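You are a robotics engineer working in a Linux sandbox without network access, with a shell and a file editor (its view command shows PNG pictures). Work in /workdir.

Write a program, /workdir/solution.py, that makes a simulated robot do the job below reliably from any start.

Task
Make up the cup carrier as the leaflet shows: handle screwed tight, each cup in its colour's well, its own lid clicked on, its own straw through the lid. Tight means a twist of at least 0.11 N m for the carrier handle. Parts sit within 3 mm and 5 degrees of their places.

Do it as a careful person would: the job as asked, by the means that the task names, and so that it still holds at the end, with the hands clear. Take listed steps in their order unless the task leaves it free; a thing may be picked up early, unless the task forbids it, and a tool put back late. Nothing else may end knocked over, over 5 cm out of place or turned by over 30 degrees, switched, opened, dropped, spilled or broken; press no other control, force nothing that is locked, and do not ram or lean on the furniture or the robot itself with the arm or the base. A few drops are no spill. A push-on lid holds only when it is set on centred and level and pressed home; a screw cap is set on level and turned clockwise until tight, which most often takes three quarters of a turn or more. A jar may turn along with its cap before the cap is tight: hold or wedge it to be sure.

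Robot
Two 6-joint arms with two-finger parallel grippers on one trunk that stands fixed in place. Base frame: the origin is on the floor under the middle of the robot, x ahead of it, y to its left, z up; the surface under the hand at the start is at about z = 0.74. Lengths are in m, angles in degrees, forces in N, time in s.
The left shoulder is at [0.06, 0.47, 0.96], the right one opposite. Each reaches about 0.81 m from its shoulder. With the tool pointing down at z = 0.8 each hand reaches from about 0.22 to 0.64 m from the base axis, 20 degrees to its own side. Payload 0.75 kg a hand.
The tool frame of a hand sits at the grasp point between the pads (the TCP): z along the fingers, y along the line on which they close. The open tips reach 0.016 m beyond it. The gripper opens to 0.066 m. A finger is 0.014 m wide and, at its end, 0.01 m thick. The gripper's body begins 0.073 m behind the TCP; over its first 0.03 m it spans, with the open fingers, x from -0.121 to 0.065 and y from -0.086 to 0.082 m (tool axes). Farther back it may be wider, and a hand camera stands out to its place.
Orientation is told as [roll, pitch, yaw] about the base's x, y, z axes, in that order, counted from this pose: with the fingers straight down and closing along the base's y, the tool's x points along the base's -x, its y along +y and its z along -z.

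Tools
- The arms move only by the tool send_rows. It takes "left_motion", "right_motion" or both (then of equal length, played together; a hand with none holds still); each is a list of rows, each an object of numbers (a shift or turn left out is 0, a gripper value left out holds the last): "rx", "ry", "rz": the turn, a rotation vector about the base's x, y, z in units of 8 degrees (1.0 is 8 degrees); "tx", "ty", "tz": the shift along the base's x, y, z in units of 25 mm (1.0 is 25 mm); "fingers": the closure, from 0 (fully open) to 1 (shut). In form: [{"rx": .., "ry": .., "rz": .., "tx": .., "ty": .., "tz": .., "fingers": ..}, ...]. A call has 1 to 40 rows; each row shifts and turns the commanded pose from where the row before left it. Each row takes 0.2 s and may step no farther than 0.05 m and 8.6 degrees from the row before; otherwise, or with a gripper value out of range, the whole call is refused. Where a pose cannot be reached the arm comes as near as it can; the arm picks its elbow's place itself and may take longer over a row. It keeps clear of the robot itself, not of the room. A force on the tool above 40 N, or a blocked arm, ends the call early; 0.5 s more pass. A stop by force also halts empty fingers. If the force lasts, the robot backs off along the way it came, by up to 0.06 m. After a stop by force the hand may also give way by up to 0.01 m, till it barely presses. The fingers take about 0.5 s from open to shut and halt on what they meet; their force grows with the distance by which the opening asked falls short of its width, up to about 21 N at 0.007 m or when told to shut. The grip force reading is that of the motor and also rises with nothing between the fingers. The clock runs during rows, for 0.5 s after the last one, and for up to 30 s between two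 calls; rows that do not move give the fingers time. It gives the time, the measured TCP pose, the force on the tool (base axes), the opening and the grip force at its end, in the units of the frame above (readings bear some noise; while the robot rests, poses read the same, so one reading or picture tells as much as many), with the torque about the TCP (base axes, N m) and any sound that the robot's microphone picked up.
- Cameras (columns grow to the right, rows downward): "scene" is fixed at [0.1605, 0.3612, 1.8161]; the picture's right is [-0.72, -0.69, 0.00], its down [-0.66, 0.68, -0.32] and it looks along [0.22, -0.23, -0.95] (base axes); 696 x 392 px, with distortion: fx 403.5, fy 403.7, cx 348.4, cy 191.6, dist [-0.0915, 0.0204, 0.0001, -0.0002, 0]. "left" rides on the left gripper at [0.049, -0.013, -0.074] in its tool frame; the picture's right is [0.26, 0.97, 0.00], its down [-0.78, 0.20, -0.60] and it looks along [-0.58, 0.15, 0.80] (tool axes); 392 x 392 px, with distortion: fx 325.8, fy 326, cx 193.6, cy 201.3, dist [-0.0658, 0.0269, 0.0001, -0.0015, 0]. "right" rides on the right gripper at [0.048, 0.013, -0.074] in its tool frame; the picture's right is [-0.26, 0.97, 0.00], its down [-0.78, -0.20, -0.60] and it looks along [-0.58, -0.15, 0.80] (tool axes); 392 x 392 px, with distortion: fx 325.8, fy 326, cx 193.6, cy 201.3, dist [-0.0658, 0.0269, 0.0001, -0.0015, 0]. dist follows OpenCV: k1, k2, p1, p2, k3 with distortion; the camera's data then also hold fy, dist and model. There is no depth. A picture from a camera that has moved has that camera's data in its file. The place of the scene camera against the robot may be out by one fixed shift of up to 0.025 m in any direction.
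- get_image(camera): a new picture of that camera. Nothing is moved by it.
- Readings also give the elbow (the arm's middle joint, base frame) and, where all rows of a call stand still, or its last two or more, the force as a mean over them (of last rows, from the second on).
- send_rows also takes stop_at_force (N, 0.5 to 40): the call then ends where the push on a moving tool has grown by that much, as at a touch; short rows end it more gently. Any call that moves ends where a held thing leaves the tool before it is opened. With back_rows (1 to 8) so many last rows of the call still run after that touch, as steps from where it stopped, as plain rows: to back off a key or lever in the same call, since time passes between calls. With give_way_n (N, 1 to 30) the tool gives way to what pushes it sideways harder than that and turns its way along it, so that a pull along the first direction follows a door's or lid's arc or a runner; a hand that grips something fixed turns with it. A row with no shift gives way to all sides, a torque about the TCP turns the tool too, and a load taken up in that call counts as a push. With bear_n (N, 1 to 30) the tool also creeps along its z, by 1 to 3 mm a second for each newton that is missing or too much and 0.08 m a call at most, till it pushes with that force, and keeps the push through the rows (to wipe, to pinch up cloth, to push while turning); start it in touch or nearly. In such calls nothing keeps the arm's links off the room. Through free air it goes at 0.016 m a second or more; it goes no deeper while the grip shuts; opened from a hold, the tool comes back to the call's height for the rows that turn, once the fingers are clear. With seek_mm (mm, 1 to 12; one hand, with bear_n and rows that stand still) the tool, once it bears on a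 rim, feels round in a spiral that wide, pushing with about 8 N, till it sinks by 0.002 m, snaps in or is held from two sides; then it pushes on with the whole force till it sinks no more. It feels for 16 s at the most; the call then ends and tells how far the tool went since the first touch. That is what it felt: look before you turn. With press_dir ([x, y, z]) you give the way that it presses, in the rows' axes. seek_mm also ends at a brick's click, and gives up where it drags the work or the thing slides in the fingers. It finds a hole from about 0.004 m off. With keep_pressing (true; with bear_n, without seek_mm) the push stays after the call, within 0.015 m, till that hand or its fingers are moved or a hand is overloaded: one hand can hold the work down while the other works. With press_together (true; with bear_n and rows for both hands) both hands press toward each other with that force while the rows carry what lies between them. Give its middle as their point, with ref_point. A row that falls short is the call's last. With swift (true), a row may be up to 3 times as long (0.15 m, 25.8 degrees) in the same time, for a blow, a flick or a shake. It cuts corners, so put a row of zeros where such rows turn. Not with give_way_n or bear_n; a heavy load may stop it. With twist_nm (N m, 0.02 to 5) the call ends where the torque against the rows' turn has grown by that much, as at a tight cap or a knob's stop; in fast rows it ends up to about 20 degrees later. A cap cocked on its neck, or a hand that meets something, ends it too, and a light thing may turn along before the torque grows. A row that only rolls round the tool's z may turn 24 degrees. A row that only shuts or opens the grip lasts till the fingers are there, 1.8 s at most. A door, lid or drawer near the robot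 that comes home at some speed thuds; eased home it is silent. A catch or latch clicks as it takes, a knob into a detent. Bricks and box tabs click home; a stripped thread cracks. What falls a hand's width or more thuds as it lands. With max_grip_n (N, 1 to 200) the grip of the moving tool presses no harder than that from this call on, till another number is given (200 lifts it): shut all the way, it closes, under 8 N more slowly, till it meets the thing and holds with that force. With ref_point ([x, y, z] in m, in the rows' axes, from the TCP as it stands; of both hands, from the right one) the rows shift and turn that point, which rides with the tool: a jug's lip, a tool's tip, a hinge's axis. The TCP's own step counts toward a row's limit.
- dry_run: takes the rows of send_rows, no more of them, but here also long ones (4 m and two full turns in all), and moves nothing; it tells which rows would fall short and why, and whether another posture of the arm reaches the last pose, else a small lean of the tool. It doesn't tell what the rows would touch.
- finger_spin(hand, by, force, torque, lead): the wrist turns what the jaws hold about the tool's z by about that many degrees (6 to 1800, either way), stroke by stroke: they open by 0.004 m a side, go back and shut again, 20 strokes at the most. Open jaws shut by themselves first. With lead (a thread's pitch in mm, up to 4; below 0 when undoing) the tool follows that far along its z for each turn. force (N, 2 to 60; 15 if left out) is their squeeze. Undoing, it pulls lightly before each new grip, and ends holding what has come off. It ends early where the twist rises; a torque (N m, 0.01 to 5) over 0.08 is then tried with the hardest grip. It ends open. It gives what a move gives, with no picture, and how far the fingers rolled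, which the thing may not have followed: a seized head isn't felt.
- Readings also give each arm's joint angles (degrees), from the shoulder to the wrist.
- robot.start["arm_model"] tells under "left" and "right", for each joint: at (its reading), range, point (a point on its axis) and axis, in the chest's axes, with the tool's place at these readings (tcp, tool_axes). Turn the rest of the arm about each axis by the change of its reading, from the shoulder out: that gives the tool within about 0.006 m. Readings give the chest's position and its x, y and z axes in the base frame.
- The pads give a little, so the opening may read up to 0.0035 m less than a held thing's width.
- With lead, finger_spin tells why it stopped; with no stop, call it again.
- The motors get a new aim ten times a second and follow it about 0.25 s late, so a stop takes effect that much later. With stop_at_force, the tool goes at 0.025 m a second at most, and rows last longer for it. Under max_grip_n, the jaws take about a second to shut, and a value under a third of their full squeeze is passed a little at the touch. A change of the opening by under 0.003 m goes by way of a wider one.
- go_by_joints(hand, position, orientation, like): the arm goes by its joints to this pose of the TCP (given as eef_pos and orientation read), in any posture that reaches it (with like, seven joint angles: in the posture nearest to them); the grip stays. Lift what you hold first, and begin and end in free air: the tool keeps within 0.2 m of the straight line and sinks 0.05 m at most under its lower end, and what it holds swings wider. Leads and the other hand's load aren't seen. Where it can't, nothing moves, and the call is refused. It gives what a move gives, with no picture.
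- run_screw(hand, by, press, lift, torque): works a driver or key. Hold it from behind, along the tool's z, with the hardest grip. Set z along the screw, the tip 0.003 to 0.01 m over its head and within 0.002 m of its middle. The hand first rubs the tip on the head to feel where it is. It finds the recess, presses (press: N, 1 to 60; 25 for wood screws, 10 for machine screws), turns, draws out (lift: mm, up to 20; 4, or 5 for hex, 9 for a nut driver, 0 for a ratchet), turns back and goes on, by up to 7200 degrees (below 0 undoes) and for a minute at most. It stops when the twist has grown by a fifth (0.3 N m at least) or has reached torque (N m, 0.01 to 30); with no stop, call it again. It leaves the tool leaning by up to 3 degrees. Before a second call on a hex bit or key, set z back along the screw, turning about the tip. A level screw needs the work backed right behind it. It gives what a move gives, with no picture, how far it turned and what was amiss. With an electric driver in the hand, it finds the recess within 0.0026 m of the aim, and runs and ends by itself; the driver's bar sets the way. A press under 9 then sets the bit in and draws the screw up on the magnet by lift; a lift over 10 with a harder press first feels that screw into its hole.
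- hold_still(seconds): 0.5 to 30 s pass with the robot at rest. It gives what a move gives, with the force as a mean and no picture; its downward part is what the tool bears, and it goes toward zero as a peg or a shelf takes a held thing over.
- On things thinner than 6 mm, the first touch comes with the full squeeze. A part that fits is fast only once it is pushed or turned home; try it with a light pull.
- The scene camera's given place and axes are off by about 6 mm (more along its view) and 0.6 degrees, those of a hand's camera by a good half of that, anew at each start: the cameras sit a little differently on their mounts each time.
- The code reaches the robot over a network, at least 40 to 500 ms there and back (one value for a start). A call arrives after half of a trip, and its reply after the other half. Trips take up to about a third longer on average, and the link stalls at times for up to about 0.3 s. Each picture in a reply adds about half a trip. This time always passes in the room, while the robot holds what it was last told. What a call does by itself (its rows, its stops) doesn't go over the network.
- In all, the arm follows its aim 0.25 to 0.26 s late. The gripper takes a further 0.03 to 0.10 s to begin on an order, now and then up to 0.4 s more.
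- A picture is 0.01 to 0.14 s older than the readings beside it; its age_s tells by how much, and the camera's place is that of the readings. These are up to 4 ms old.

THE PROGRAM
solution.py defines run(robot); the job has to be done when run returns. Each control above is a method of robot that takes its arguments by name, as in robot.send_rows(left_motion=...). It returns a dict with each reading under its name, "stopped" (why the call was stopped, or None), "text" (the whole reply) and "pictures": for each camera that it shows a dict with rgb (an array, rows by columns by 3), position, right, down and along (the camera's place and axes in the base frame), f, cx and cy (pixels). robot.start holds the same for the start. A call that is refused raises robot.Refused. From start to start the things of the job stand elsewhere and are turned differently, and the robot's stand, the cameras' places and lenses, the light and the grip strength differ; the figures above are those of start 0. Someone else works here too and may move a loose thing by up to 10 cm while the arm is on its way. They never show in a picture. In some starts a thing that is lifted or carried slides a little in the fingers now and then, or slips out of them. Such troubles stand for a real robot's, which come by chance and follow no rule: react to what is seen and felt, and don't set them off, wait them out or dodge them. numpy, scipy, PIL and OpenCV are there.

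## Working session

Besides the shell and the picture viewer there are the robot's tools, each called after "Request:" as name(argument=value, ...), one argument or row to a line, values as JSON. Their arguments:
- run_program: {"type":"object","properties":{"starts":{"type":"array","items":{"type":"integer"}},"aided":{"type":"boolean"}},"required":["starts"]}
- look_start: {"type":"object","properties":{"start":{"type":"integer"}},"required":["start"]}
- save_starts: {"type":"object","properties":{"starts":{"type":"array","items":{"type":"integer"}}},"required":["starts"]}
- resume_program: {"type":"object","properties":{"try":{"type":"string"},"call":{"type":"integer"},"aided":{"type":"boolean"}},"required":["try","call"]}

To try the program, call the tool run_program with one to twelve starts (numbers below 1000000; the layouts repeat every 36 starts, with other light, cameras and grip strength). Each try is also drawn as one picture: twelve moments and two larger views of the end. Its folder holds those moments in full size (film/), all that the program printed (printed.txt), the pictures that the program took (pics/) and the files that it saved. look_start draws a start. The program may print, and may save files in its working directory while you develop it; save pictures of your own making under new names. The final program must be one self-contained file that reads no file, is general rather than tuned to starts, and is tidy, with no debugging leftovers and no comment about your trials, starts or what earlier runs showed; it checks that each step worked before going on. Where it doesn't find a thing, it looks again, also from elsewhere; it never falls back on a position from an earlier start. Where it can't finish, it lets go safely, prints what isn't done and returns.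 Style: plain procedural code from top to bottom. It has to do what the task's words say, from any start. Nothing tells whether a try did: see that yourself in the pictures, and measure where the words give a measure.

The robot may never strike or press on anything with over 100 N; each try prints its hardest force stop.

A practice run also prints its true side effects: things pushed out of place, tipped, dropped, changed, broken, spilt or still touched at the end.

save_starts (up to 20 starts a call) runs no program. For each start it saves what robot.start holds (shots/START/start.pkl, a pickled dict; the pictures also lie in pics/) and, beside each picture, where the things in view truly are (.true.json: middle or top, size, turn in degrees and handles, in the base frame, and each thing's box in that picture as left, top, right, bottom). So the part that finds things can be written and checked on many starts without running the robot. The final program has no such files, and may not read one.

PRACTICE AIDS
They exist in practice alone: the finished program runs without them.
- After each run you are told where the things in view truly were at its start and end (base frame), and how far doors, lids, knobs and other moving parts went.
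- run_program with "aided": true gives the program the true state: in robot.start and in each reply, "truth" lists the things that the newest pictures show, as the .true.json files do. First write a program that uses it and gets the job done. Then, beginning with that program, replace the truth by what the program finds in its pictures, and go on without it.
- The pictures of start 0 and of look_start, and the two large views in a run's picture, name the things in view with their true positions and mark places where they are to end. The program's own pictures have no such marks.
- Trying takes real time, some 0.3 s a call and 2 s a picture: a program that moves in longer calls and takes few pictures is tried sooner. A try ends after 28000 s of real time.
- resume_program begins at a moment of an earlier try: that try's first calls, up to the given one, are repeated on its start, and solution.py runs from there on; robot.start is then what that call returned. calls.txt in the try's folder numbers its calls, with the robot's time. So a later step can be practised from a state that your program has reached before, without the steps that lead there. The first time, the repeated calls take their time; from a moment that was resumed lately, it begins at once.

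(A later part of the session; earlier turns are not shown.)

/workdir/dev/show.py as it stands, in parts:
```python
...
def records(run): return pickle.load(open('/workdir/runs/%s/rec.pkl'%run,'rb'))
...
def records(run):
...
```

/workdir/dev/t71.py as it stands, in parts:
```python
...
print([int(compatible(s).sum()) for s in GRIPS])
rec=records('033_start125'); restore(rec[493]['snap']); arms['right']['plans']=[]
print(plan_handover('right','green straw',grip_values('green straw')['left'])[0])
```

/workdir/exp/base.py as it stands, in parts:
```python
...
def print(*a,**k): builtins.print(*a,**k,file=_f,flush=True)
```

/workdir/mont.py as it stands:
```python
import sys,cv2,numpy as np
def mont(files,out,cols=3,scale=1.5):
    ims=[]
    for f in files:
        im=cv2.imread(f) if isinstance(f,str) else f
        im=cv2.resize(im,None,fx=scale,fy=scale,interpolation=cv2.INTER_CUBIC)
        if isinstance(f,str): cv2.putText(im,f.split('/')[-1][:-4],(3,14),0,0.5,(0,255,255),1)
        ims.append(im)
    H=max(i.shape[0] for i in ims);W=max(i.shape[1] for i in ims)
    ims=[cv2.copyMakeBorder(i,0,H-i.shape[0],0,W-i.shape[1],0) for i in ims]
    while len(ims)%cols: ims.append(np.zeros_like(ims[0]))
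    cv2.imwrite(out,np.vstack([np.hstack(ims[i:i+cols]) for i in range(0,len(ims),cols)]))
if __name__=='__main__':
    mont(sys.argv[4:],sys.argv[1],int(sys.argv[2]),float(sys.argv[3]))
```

View /workdir/runs/037_start152/film.png

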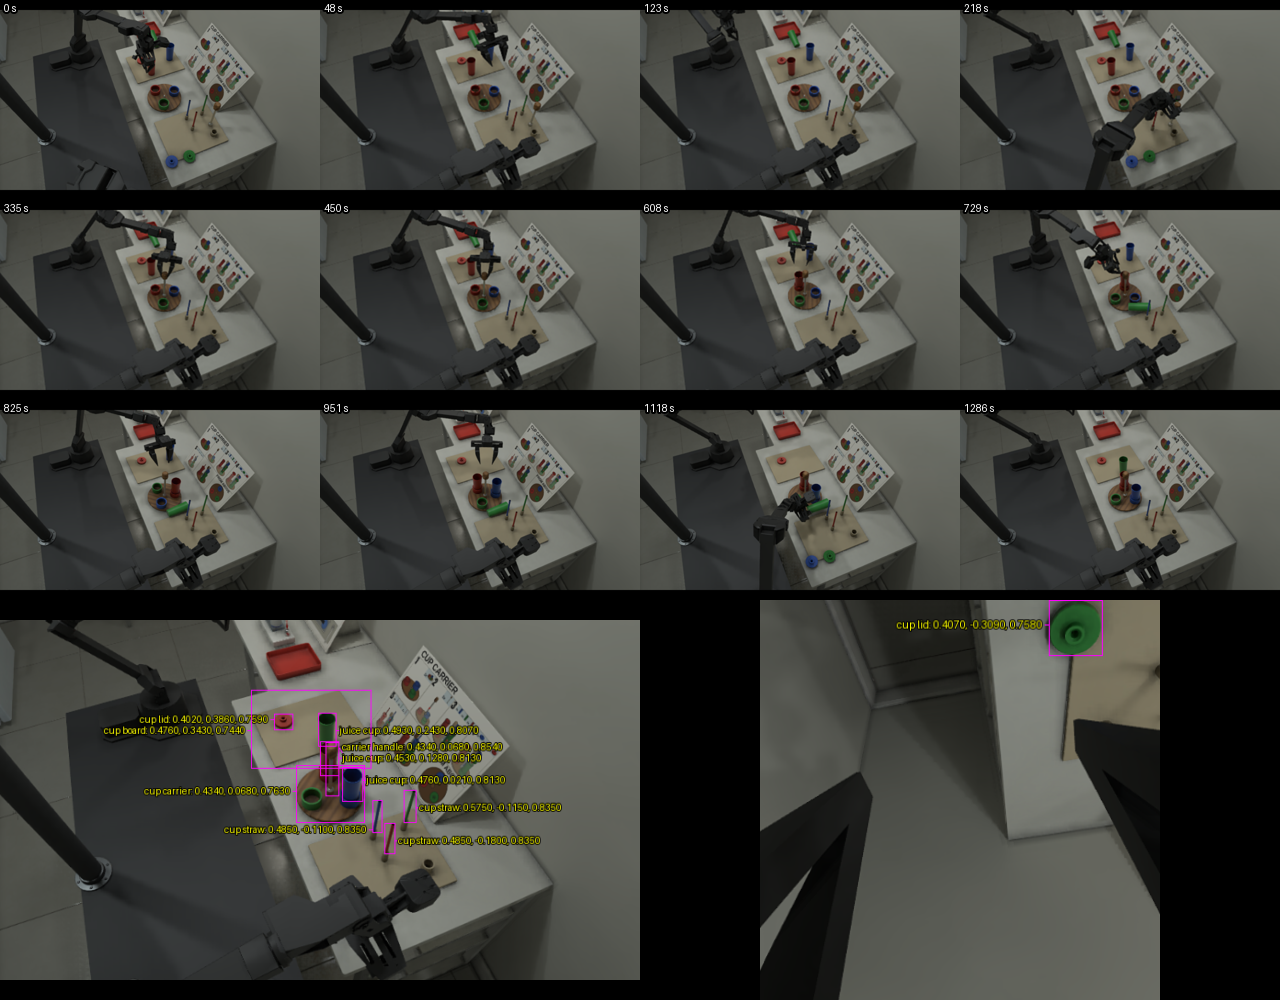

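```bash
cd /workdir; P=runs/037_start152/pics; python3 mont.py v/a.png 4 0.85 $P/408_right.png $P/419_right.png $P/421_right.png $P/440_right.png $P/442_right.png $P/447_left.png $P/449_left.png $P/454_left.png $P/463_left.png $P/471_left.png $P/475_left.png $P/490_left.png; python3 mont.py v/b.png 2 0.9 $P/436_scene.png $P/452_scene.png $P/459_scene.png $P/465_scene.png; tail -n 62 runs/037_start152/calls.txt | awk '{printf "%s:%s:%s ", $1,$2,substr($4,1,5)}'
```

```text
382:1045.0:get_i 383:1047.6:send_ 384:1049.4:send_ 385:1052.6:send_ 386:1053.5:send_ 387:1054.7:send_ 388:1057.5:send_ 389:1057.6:get_i 390:1058.4:get_i 391:1064.9:send_ 392:1065.9:send_ 393:1072.0:send_ 394:1072.1:get_i 395:1075.3:send_ 396:1075.4:get_i 397:1078.3:send_ 398:1079.6:send_ 399:1081.6:send_ 400:1105.0:send_ 401:1105.2:get_i 402:1113.5:send_ 403:1113.6:get_i 404:1118.0:send_ 405:1118.1:get_i 406:1141.2:send_ 407:1141.3:get_i 408:1150.2:send_ 409:1151.3:send_ 410:1151.4:get_i 411:1157.4:send_ 412:1157.5:get_i 413:1181.3:send_ 414:1181.5:get_i 415:1184.7:send_ 416:1184.8:get_i 417:1190.0:send_ 418:1190.1:get_i 419:1214.6:send_ 420:1217.0:send_ 421:1218.2:send_ 422:1228.7:send_ 423:1231.2:send_ 424:1231.3:get_i 425:1234.3:send_ 426:1235.7:send_ 427:1237.1:send_ 428:1237.2:get_i 429:1240.1:send_ 430:1241.5:send_ 431:1243.3:send_ 432:1244.5:send_ 433:1247.3:send_ 434:1253.3:send_ 435:1264.0:send_ 436:1268.4:send_ 437:1271.0:send_ 438:1273.1:send_ 439:1273.9:send_ 440:1275.1:send_ 441:1278.0:send_ 442:1278.0:get_i 443:1286.4:send_ 
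```

View /workdir/v/a.png

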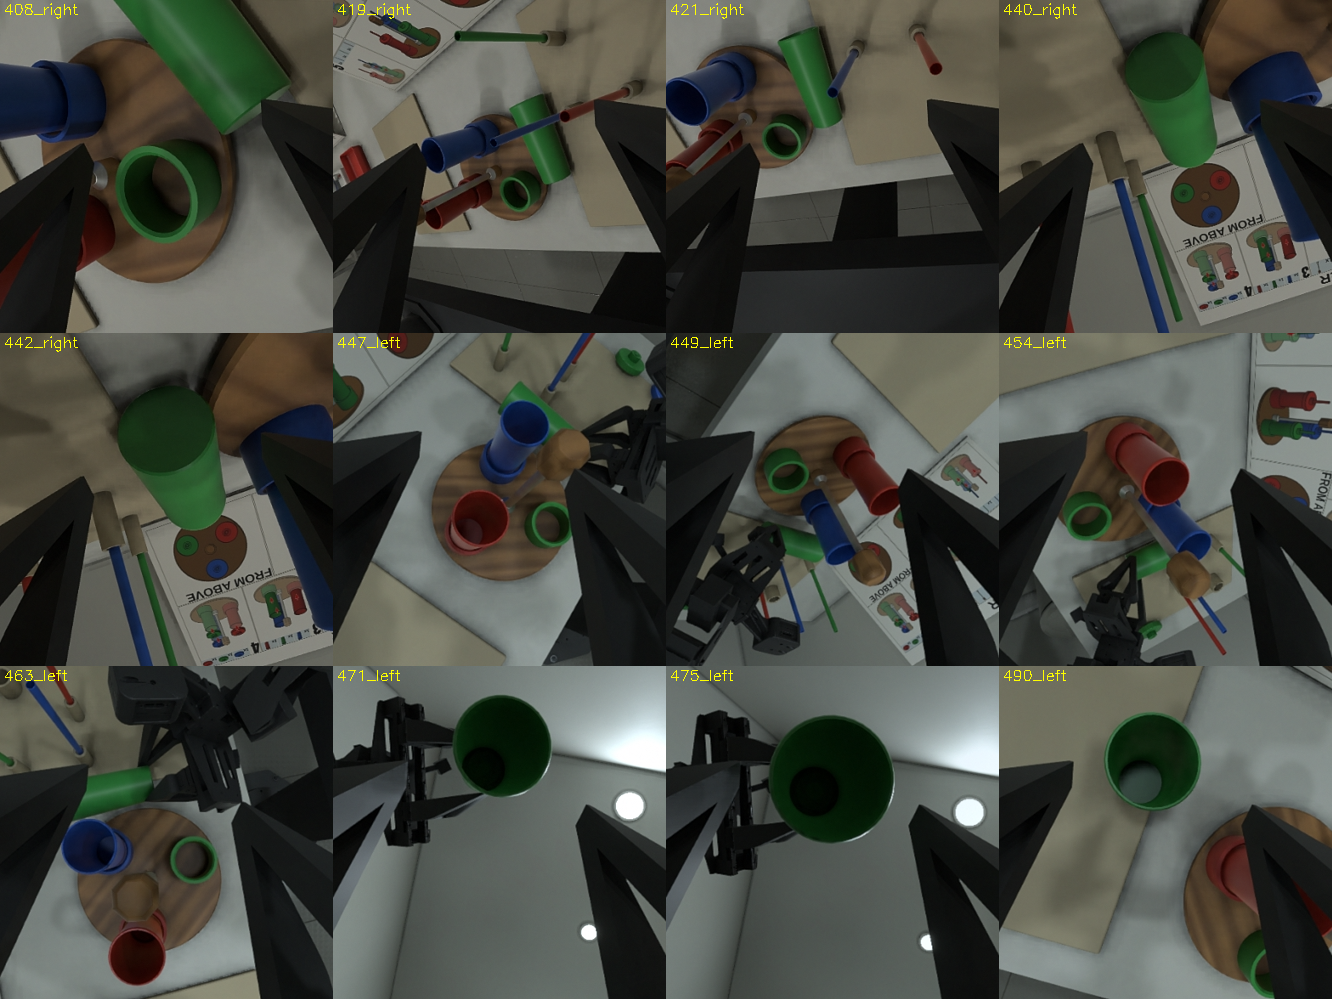

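View /workdir/v/b.png

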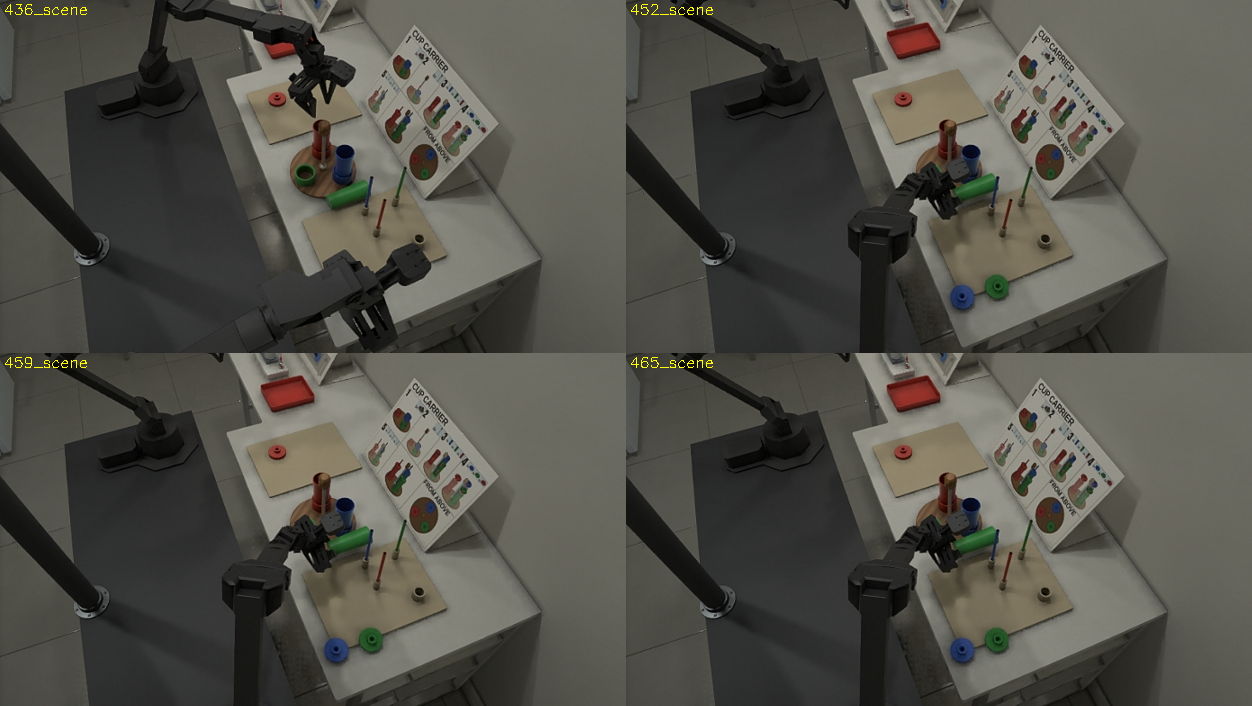

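```bash
cd /workdir; cat runs/037_start143/printed.txt | cut -c1-200; ls runs/037_start143/pics | grep png | tail -n 72 | tr '\n' ' '
```

```text
Setback: the right arm was stopped: stopped in row 7 (right hand): the held thing left the tool; the commanded pose is now the measured one
Setback: something is in the way of the right hand
Setback: something is in the way of the right hand
Setback: the handle is not where it was
Setback: something is in the way of the right hand
Setback: no hand can take the handle to its place
Setback: no hand can take the handle to its place
Setback: no hand can take the handle to its place
Not done: handle, red cup, green cup, blue cup, red lid, green lid, blue lid, red straw, green straw, blue straw
017_left.png 020_left.png 023_left.png 026_left.png 031_right.png 034_right.png 037_right.png 040_right.png 042_right.png 045_right.png 049_left.png 051_left.png 054_left.png 057_left.png 059_left.png 064_right.png 066_right.png 068_right.png 071_right.png 073_right.png 076_scene.png 080_right.png 082_right.png 095_left.png 098_left.png 102_right.png 104_right.png 106_scene.png 110_right.png 112_right.png 118_left.png 120_left.png 124_right.png 126_right.png 128_scene.png 131_right.png 134_right.png 140_left.png 144_left.png 149_right.png 151_right.png 153_scene.png 156_right.png 160_left.png 162_left.png 165_right.png 167_right.png 170_scene.png 174_right.png 176_right.png 184_left.png 186_left.png 190_right.png 192_right.png 194_scene.png 196_left.png 198_left.png 200_left.png 204_right.png 206_right.png 208_right.png 210_scene.png 212_left.png 214_left.png 218_right.png 220_right.png 222_scene.png 224_left.png 226_left.png 229_right.png 232_right.png 234_scene.png 
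```

View /workdir/runs/037_start143/film.png

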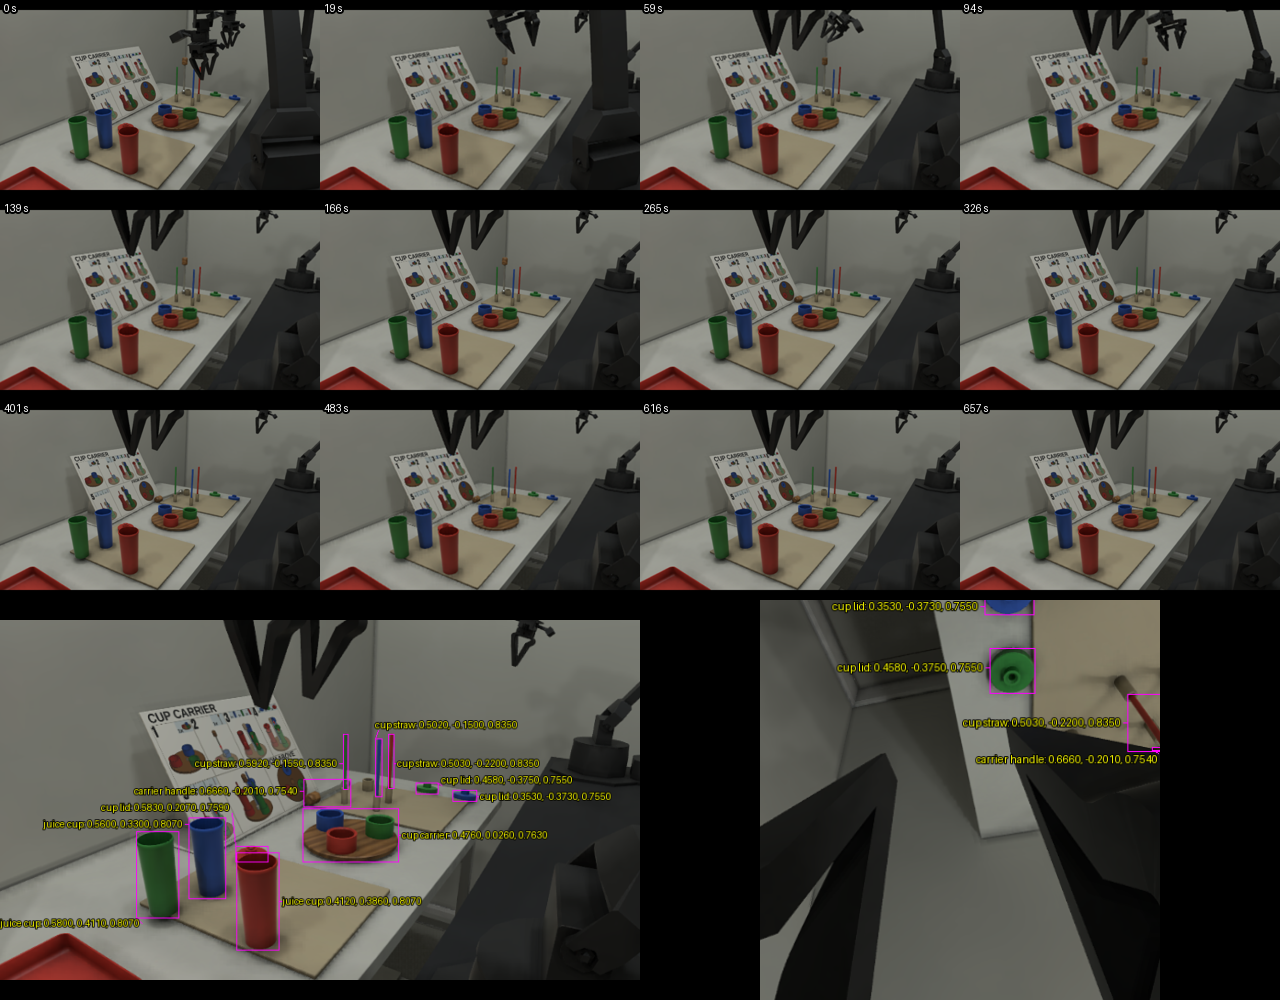

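```bash
cd /workdir; P=runs/037_start143/pics; python3 mont.py v/a.png 4 0.9 $P/080_right.png $P/082_right.png $P/104_right.png $P/110_right.png $P/112_right.png $P/126_right.png $P/131_right.png $P/134_right.png $P/151_right.png $P/156_right.png $P/174_right.png $P/176_right.png; sed -n '/^RACK/,/^$/p;/SOCKETS *=/p;/^TABLE/p;/^SOCKET/p;/^CUP/p;/^PLATE/p;/WELL_TOP/p' src/a_base.py; sed -n '/^SHAPES/,/^$/p' src/a_base.py
```

```text
TABLE = 0.74
PLATE = 0.0135      # the carrier's thickness
WELL_TOP = 0.046
CUP = 0.118
SOCKET = 0.048      # the height of the sockets in which the straws stand
    + [round_part(LABELS[c], [(PLATE, 0.029), (WELL_TOP, 0.029)], *WELLS[c]) for c in COLOURS],
SOCKETS = {"red": (0.01, 0.005), "green": (0.1, 0.07), "blue": (0.01, 0.075), "handle": (0.1, -0.05)}
SOCKETS = {"red": (0.01, 0.005), "green": (0.1, 0.07), "blue": (0.01, 0.075), "handle": (0.1, -0.05)}
RACK = [round_part(PLAIN, [(0, radius), (SOCKET, radius)], *place) for radius, place in zip((0.007, 0.007, 0.007, 0.015), SOCKETS.values())]
for colour, label in LABELS.items():
    SHAPES[colour + " cup"] = [round_part(label, [(0, 0.0202), (0.113, 0.0245)]),
                               round_part(label, [(0.113, 0.0252), (0.1155, 0.026), (CUP, 0.0252)])]
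    SHAPES[colour + " lid"] = [round_part(label, [(0, 0.0289), (0.005, 0.0294), (LID_PLATE, 0.029)]),
                               round_part(label, [(LID_PLATE, 0.011), (LID, 0.011)])]
    SHAPES[colour + " straw"] = [round_part(label, [(0, 0.004), (STRAW, 0.004)], sides=32)]

SHAPES = {
    "open fingers": [dict(box_part(RUBBER, 0.001, 0.001, 0.001), points=(FINGER + [0, OPEN / 2, 0]) * [1, side, 1]) for side in (1, -1)],
    "carrier": [round_part(WOOD, [(0, 0.0957), (0.002, 0.097), (PLATE, 0.097)])]
    + [round_part(LABELS[c], [(PLATE, 0.029), (WELL_TOP, 0.029)], *WELLS[c]) for c in COLOURS],
    "handle": [round_part(WOOD, [(0.16, 0.0123), (0.165, 0.0162), (0.195, 0.0162), (0.2, 0.0123)], sides=8),
               round_part(DARK, [(0, 0.01), (0.02, 0.01)]),    # the foot mirrors its surroundings and shows no outline
               round_part(PLAIN, [(0.015, 0.005), (0.166, 0.005)])],
    "tray": [box_part(RED, 0.17, 0.14, 0.03)],
}
SOCKETS = {"red": (0.01, 0.005), "green": (0.1, 0.07), "blue": (0.01, 0.075), "handle": (0.1, -0.05)}
RACK = [round_part(PLAIN, [(0, radius), (SOCKET, radius)], *place) for radius, place in zip((0.007, 0.007, 0.007, 0.015), SOCKETS.values())]
for colour, label in LABELS.items():
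    SHAPES[colour + " cup"] = [round_part(label, [(0, 0.0202), (0.113, 0.0245)]),
                               round_part(label, [(0.113, 0.0252), (0.1155, 0.026), (CUP, 0.0252)])]
    SHAPES[colour + " lid"] = [round_part(label, [(0, 0.0289), (0.005, 0.0294), (LID_PLATE, 0.029)]),
                               round_part(label, [(LID_PLATE, 0.011), (LID, 0.011)])]
    SHAPES[colour + " straw"] = [round_part(label, [(0, 0.004), (STRAW, 0.004)], sides=32)]
```

View /workdir/v/a.png

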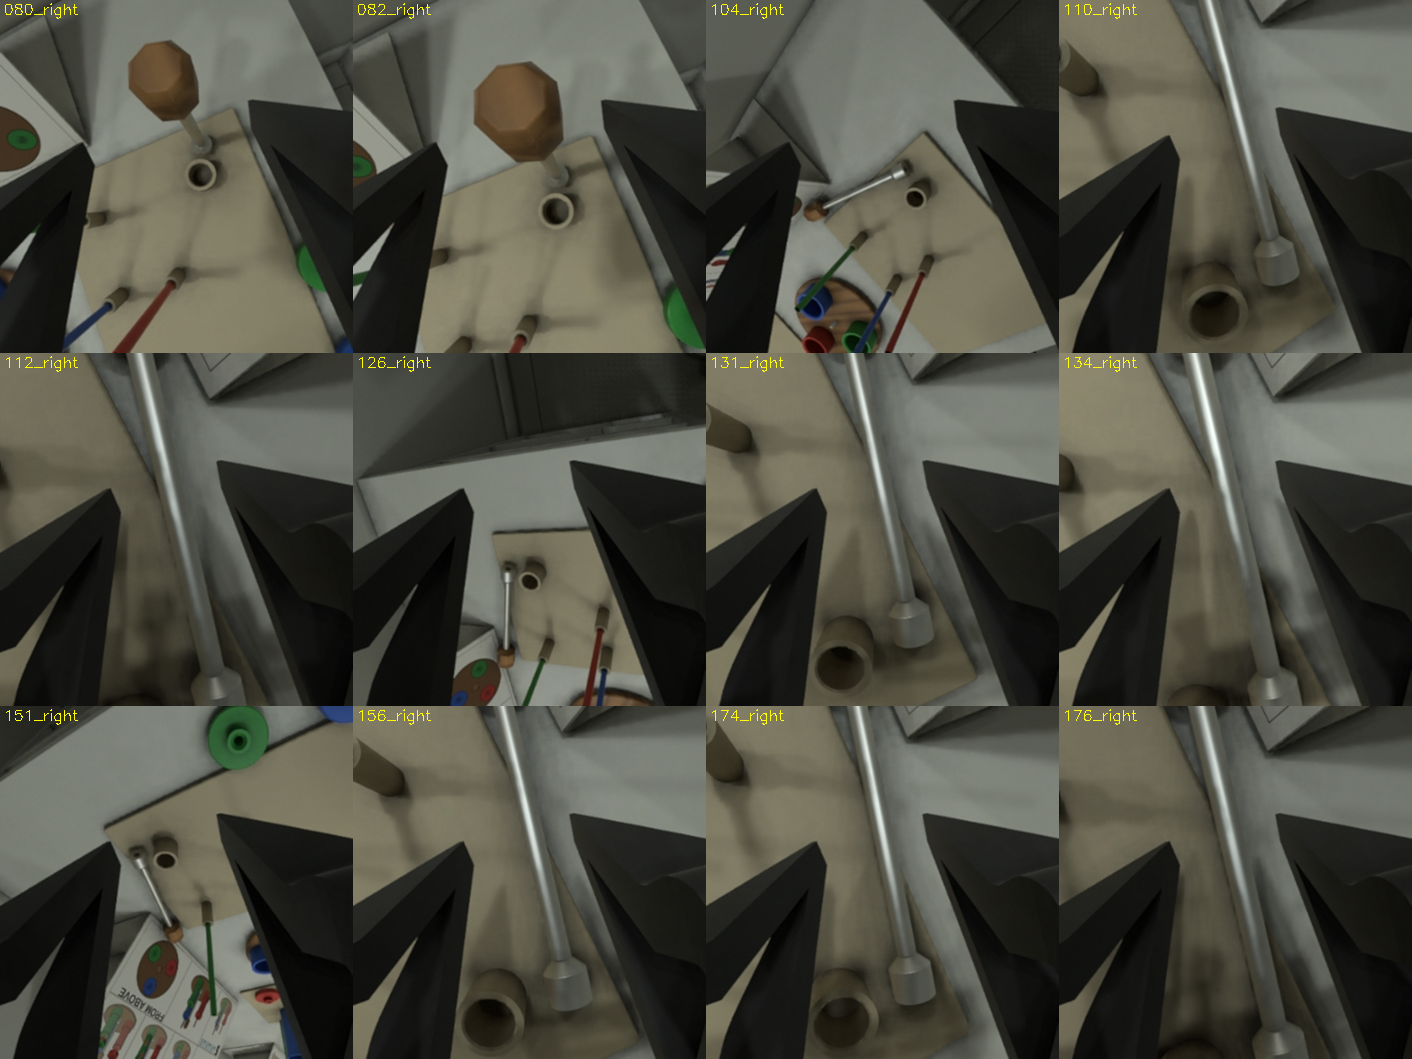

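```bash
cd /workdir; cat dev/lay.py; cat dev/t63.py; sed -n '/^def ray_hits/,/^$/p;/^def surroundings/,/^$/p;/^def solids/,/^$/p;/^def attach/,/^$/p;/^def screwed_in/,/^$/p' src/a_base.py; cat dev/show.py | head -40
```

```text
from show import *
import json,glob
from mock import Mock
def truth(n):
    out=[]
    for m in (n,n+36):
      for f in glob.glob(f'/workdir/shots/{m}/pics/*.true.json'):
        for t in json.load(open(f))['things']:
            if not any(u['name']==t['name'] and norm(np.array(u['centre'])-t['centre'])<.01 for u in out): out.append(t)
      if out: break
    return out
def setup(n,rng=np.random.default_rng(0)):
    begin(Mock(n)); T=truth(n); by=lambda s:[t for t in T if t['name']==s]
    c=by('cup carrier')[0]; attach('carrier',None,shift(*c['centre'][:2],TABLE)@turn(2,c['yaw']*DEG),0)
    def place(name,t,half):
        a=rng.uniform(0,2*np.pi); tl=t['tilt']*DEG
        if t['tilt']>50 and t['tilt']<80 and by('scrap tray'):
            d=np.array(by('scrap tray')[0]['centre'])-t['centre']; a=np.arctan2(d[1],d[0])
        attach(name,None,pointing(np.array([np.sin(tl)*np.cos(a),np.sin(tl)*np.sin(a),np.cos(tl)]),np.array(t['centre']))@shift(z=-half),0)
    for t in by('carrier handle'): place('handle',t,.1)
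    for k,s,h in (('cup','juice cup',.059),('lid','cup lid',.011)):
        for col,t in zip(COLOURS,by(s)): place(col+' '+k,t,h)
    st=sorted(by('cup straw'),key=lambda t:t['centre'][0])
    if len(st)==3:
        for col,t in zip(('red','blue','green'),sorted(st[:2],key=lambda t:t['centre'][1])+st[2:]): place(col+' straw',t,.0875)
    for t in by('scrap tray'): attach('tray',None,shift(*t['centre'][:2],TABLE)@turn(2,t['yaw']*DEG),0)
    lf=by('carrier leaflet'); 
    x,y=(lf[0]['centre'][0]-.083,lf[0]['centre'][1]) if lf else (c['centre'][0]+.15,c['centre'][1])
    foot=shift(x,y,TABLE); lean=32*DEG
    fixtures["leaflet"] = (foot @ turn(1, lean), [box_part(PLAIN, 0.012, 0.43, 0.315)])
    fixtures["leaflet's stand"] = (foot @ shift(x=0.145), [box_part(PLAIN, 0.1, 0.43, 0.15)])
    keep_out.update({"back wall": block((x + 0.2, 2), (-2, 2), 2), "next leaflet": block((x - 0.03, 2), (y + 0.55, 2), TABLE + 0.29),
                     "next workplace": block((0.2, 2), (y + 0.7, 2), TABLE + 0.29)})
    note_rack()
    state['places']=np.array([where(m)[:2,3] for m in present() if m!='tray'])
    return T
def tilt_of(grip): return round(np.degrees(np.arctan2(grip['tool'][0,2],-grip['tool'][2,2])))
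def height_of(grip): return round(1e3*put(grip['tool'],np.array([[.003,0,.006]]))[0,2])
from show import *
for run,name in (('036_start4000','handle'),('036_start4018','handle')):
    snap=pickle.load(open(f'/workdir/runs/{run}/cp_end.pkl','rb'))[1]; restore(snap)
    T=where(name); print(run,T[:3,3],T[:3,2],(T@shift(z=.2))[:3,3],'leaflet',fixtures['leaflet'][0][:3,3])
    scene=scene_with(name,T); out=[]
    for hand in HANDS:
      for h,w in ((0.182,.03),(.14,.01),(.11,.01),(.07,.01),(.04,.01),(.009,.02)):
        for tilt in (-150,-135,-120,-105,-90,-75,-60,-45,-30,30,45,60,75,90,105,120,135,150):
            if h>.15 and abs(tilt)>90: continue
            g=shift(z=h) @ turn(1, np.pi - tilt * DEG) @ shift(-0.003, 0, -0.008)
            tools=T@turn(2,np.arange(72)*5*DEG)@g
            stages=np.stack([tools,shift(z=.03)@tools,tools@shift(z=-BACK)],1)
            q=np.concatenate([joints_for(hand,stages,b) for b in (1,-1)])
            ok=np.nan_to_num(margin(hand,q).min(1),nan=-1)>3*DEG
            if ok.any():
                r=np.min([room(hand,q[ok,k],scene,w+.026) for k in range(3)],0); k=r.argmax()
                out.append((round(r.max()*1e3,1),hand,h,tilt,np.round(q[ok][k,0]/DEG),np.round(tool(hand,q[ok][k,0])[:3,1:3].T[:,2],2)))
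    for o in sorted(out,key=lambda o:-o[0])[:8]: print('  ',*o)
def solids(placed):
    """Stacks the parts of {name: (pose, parts)}; each part counts as a box cut by a cylinder."""
    rows = [(name, index, pose @ part["centre"], part["size"], part["label"])
            for name, (pose, parts) in placed.items() for index, part in enumerate(parts)]
    names, indices, poses, sizes, labels = (np.array(column) for column in zip(*rows))
    return dict(name=names, index=indices, into=inverse(poses), size=sizes, label=labels)

def ray_hits(bodies, eye, points, margin):
    """Where the rays from eye enter each solid: 1 at the point, infinite where they miss."""
    start = put(bodies["into"], eye[None])
    way = put(bodies["into"], points) - start + 1e-12
    size = bodies["size"][:, None] + margin
    reach = size[..., :3] * np.sign(way)
    a, b = (way[..., :2] ** 2).sum(-1), (way * start)[..., :2].sum(-1)
    square = b * b - a * ((start[..., :2] ** 2).sum(-1) - size[..., 3] ** 2)
    root = np.sqrt(np.maximum(square, 0))
    enter = np.maximum(((-reach - start) / way).max(-1), (-b - root) / a)
    leave = np.minimum(((reach - start) / way).min(-1), (-b + root) / a)
    return np.where((square > 0) & (enter < leave) & (leave > 0), enter, np.inf)

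def attach(name, parent, pose, doubt):
    """From now on name, which is at pose within the covariance doubt, rides on parent."""
    things[name] = dict(parent=parent, base=inverse(where(parent)) @ pose)
    slot = SLOTS[name]
    state["x"][slot] = state["P"][slot] = state["P"][:, slot] = 0
    loosen(name, doubt)

def screwed_in(name):
    """Whether name is the handle, and far enough down its thread to be fast on the carrier."""
    return name == "handle" and state["screwed"] > np.pi

def surroundings(skip=(), more=None):
    """All known things and fixtures, and any more that are given, as solids."""
    placed = {name: (where(name), SHAPES[name]) for name in present()} | fixtures | (more or {})
    return solids({name: entry for name, entry in placed.items() if name not in skip})
import sys,pickle,time,os,copy
os.chdir('/tmp'); sys.path.insert(0,'/workdir')
import numpy as np, cv2
import solution as S
from solution import *
from mont import mont
PAL=np.array([[128,128,128],[0,0,255],[0,255,0],[255,0,0],[0,140,200],[0,0,0]],np.uint8)
def draw(pic,items,s=2,gain=1.3,labels=False,edges=True):
    im=PAL[pic['labels']] if labels else (pic['rgb']*gain).clip(0,255).astype(np.uint8)[:,:,::-1]
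    im=cv2.resize(im,None,fx=s,fy=s,interpolation=cv2.INTER_NEAREST if labels else cv2.INTER_CUBIC)
    for name,T in items:
        P,n,l=outline(name,T,pic,surroundings([name]))
        if not len(P): continue
        uv=to_pixels(pic,put(inverse(pic['pose'])@T,P)); off,found,bare=find_edges(pic,uv,n,l,2.5)
        for u,o,f,b in zip(uv,off,found,bare):
            c=(255,255,0) if not b else (0,255,255) if f and abs(o)<1 else (255,0,255)
            cv2.circle(im,tuple(((u+.5)*s-.5).round().astype(int)),1,c,-1)
    return im
def crop(im,pic,p,s,half):
    u=(to_pixels(pic,put(inverse(pic['pose']),np.array([p])))[0]*s).astype(int)
    im=cv2.copyMakeBorder(im,half,half,half,half,0); u=u.clip(0,np.array(im.shape[1::-1])-2*half)
    return im[u[1]:u[1]+2*half,u[0]:u[0]+2*half]
def restore(snap):
    snap=copy.deepcopy(snap)
    for k,t in (('state',state),('arms',arms),('things',things),('fixtures',fixtures),('keep_out',keep_out)): t.clear(); t.update(snap.get(k,{}))
def load_rec(run): return pickle.load(open(f'/workdir/runs/{run}/rec.pkl','rb'))
def picture_at(rec,i):
    "state just before call i (1-based as in log.txt) and its picture"
    e=rec[i-1]; restore(e['snap']); c=e['k']['camera']
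    return develop(c+' camera',e['r']['pictures'][c])
def pics(rec): return [i+1 for i,e in enumerate(rec) if e['name']=='get_image']
def restore(snap):
    for k,t in (('state',state),('arms',arms),('things',things),('fixtures',fixtures),('keep_out',keep_out)): t.clear(); t.update(copy.deepcopy(snap[k]))
def records(run): return pickle.load(open('/workdir/runs/%s/rec.pkl'%run,'rb'))
np.set_printoptions(precision=3,suppress=True,linewidth=200)
def checkpoint(run,label):
    n,snap,reply,truth=pickle.load(open('/workdir/runs/%s/cp_%s.pkl'%(run,label),'rb')); restore(snap); state['reply']=reply
def be_at(hand,q): arms[hand]['reading']=q-joint_error(hand,q)
def records(run):
    import glob
```

```bash
cd /workdir/dev; sed -n '40,60p' show.py; python3 - <<'E'
from show import *
rec=records('033_start125')
for e in rec:
    if e['name']=='get_image': print(list(e['r'].keys()), repr(e['text'][-200:])); break
for i,e in enumerate(rec):
    if e.get('r',{}).get('heard'): print(i,e['name'],e['r']['heard'],repr(e['text'][-150:]))
E
grep -l "left the tool" /workdir/runs/0[23]*/printed.txt | while read f; do echo $(basename $(dirname $f)) $(grep -c "left the tool" $f); done | tr '\n' ';'
```

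```text
    import glob
    out=[]
    for f in sorted(glob.glob('/workdir/runs/%s/rec*.stream'%run)):
        with open(f,'rb') as h:
            try:
                while 1: out.append(pickle.load(h))
            except EOFError: pass
    return out or pickle.load(open('/workdir/runs/%s/rec.pkl'%run,'rb'))
load_rec=records
['stopped', 'taken', 'truth', 'pictures'] 'taken'
368 send_rows snap " tool's z of: [40.0, -310.0]\nchest position: [0.0, -0.0001, 0.9599]\nchest axes: [[1.0, 0.0, 0.0003], [0.0, 1.0, 0.0], [-0.0003, 0.0, 1.0]]\nheard: snap"
423 send_rows snap " tool's z of: [40.0, -310.0]\nchest position: [0.0, -0.0001, 0.9599]\nchest axes: [[1.0, 0.0, 0.0002], [0.0, 1.0, 0.0], [-0.0002, 0.0, 1.0]]\nheard: snap"
471 send_rows snap "tool's z of: [210.0, -130.0]\nchest position: [0.0, -0.0001, 0.9599]\nchest axes: [[1.0, 0.0, 0.0003], [0.0, 1.0, 0.0], [-0.0003, 0.0, 1.0]]\nheard: snap"
023_start0 6;027_start54 1;029_start1001 2;029_start1002 2;029_start1003 2;029_start1014 2;029_start74 1;030_start80 1;032_start110 2;033_start130 1;034_start135 1;035_start1004 1;035_start1005 2;035_start1006 2;035_start1007 2;035_start1008 2;035_start1009 2;035_start1010 1;035_start1011 2;037_start143 1;037_start152 1;
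```

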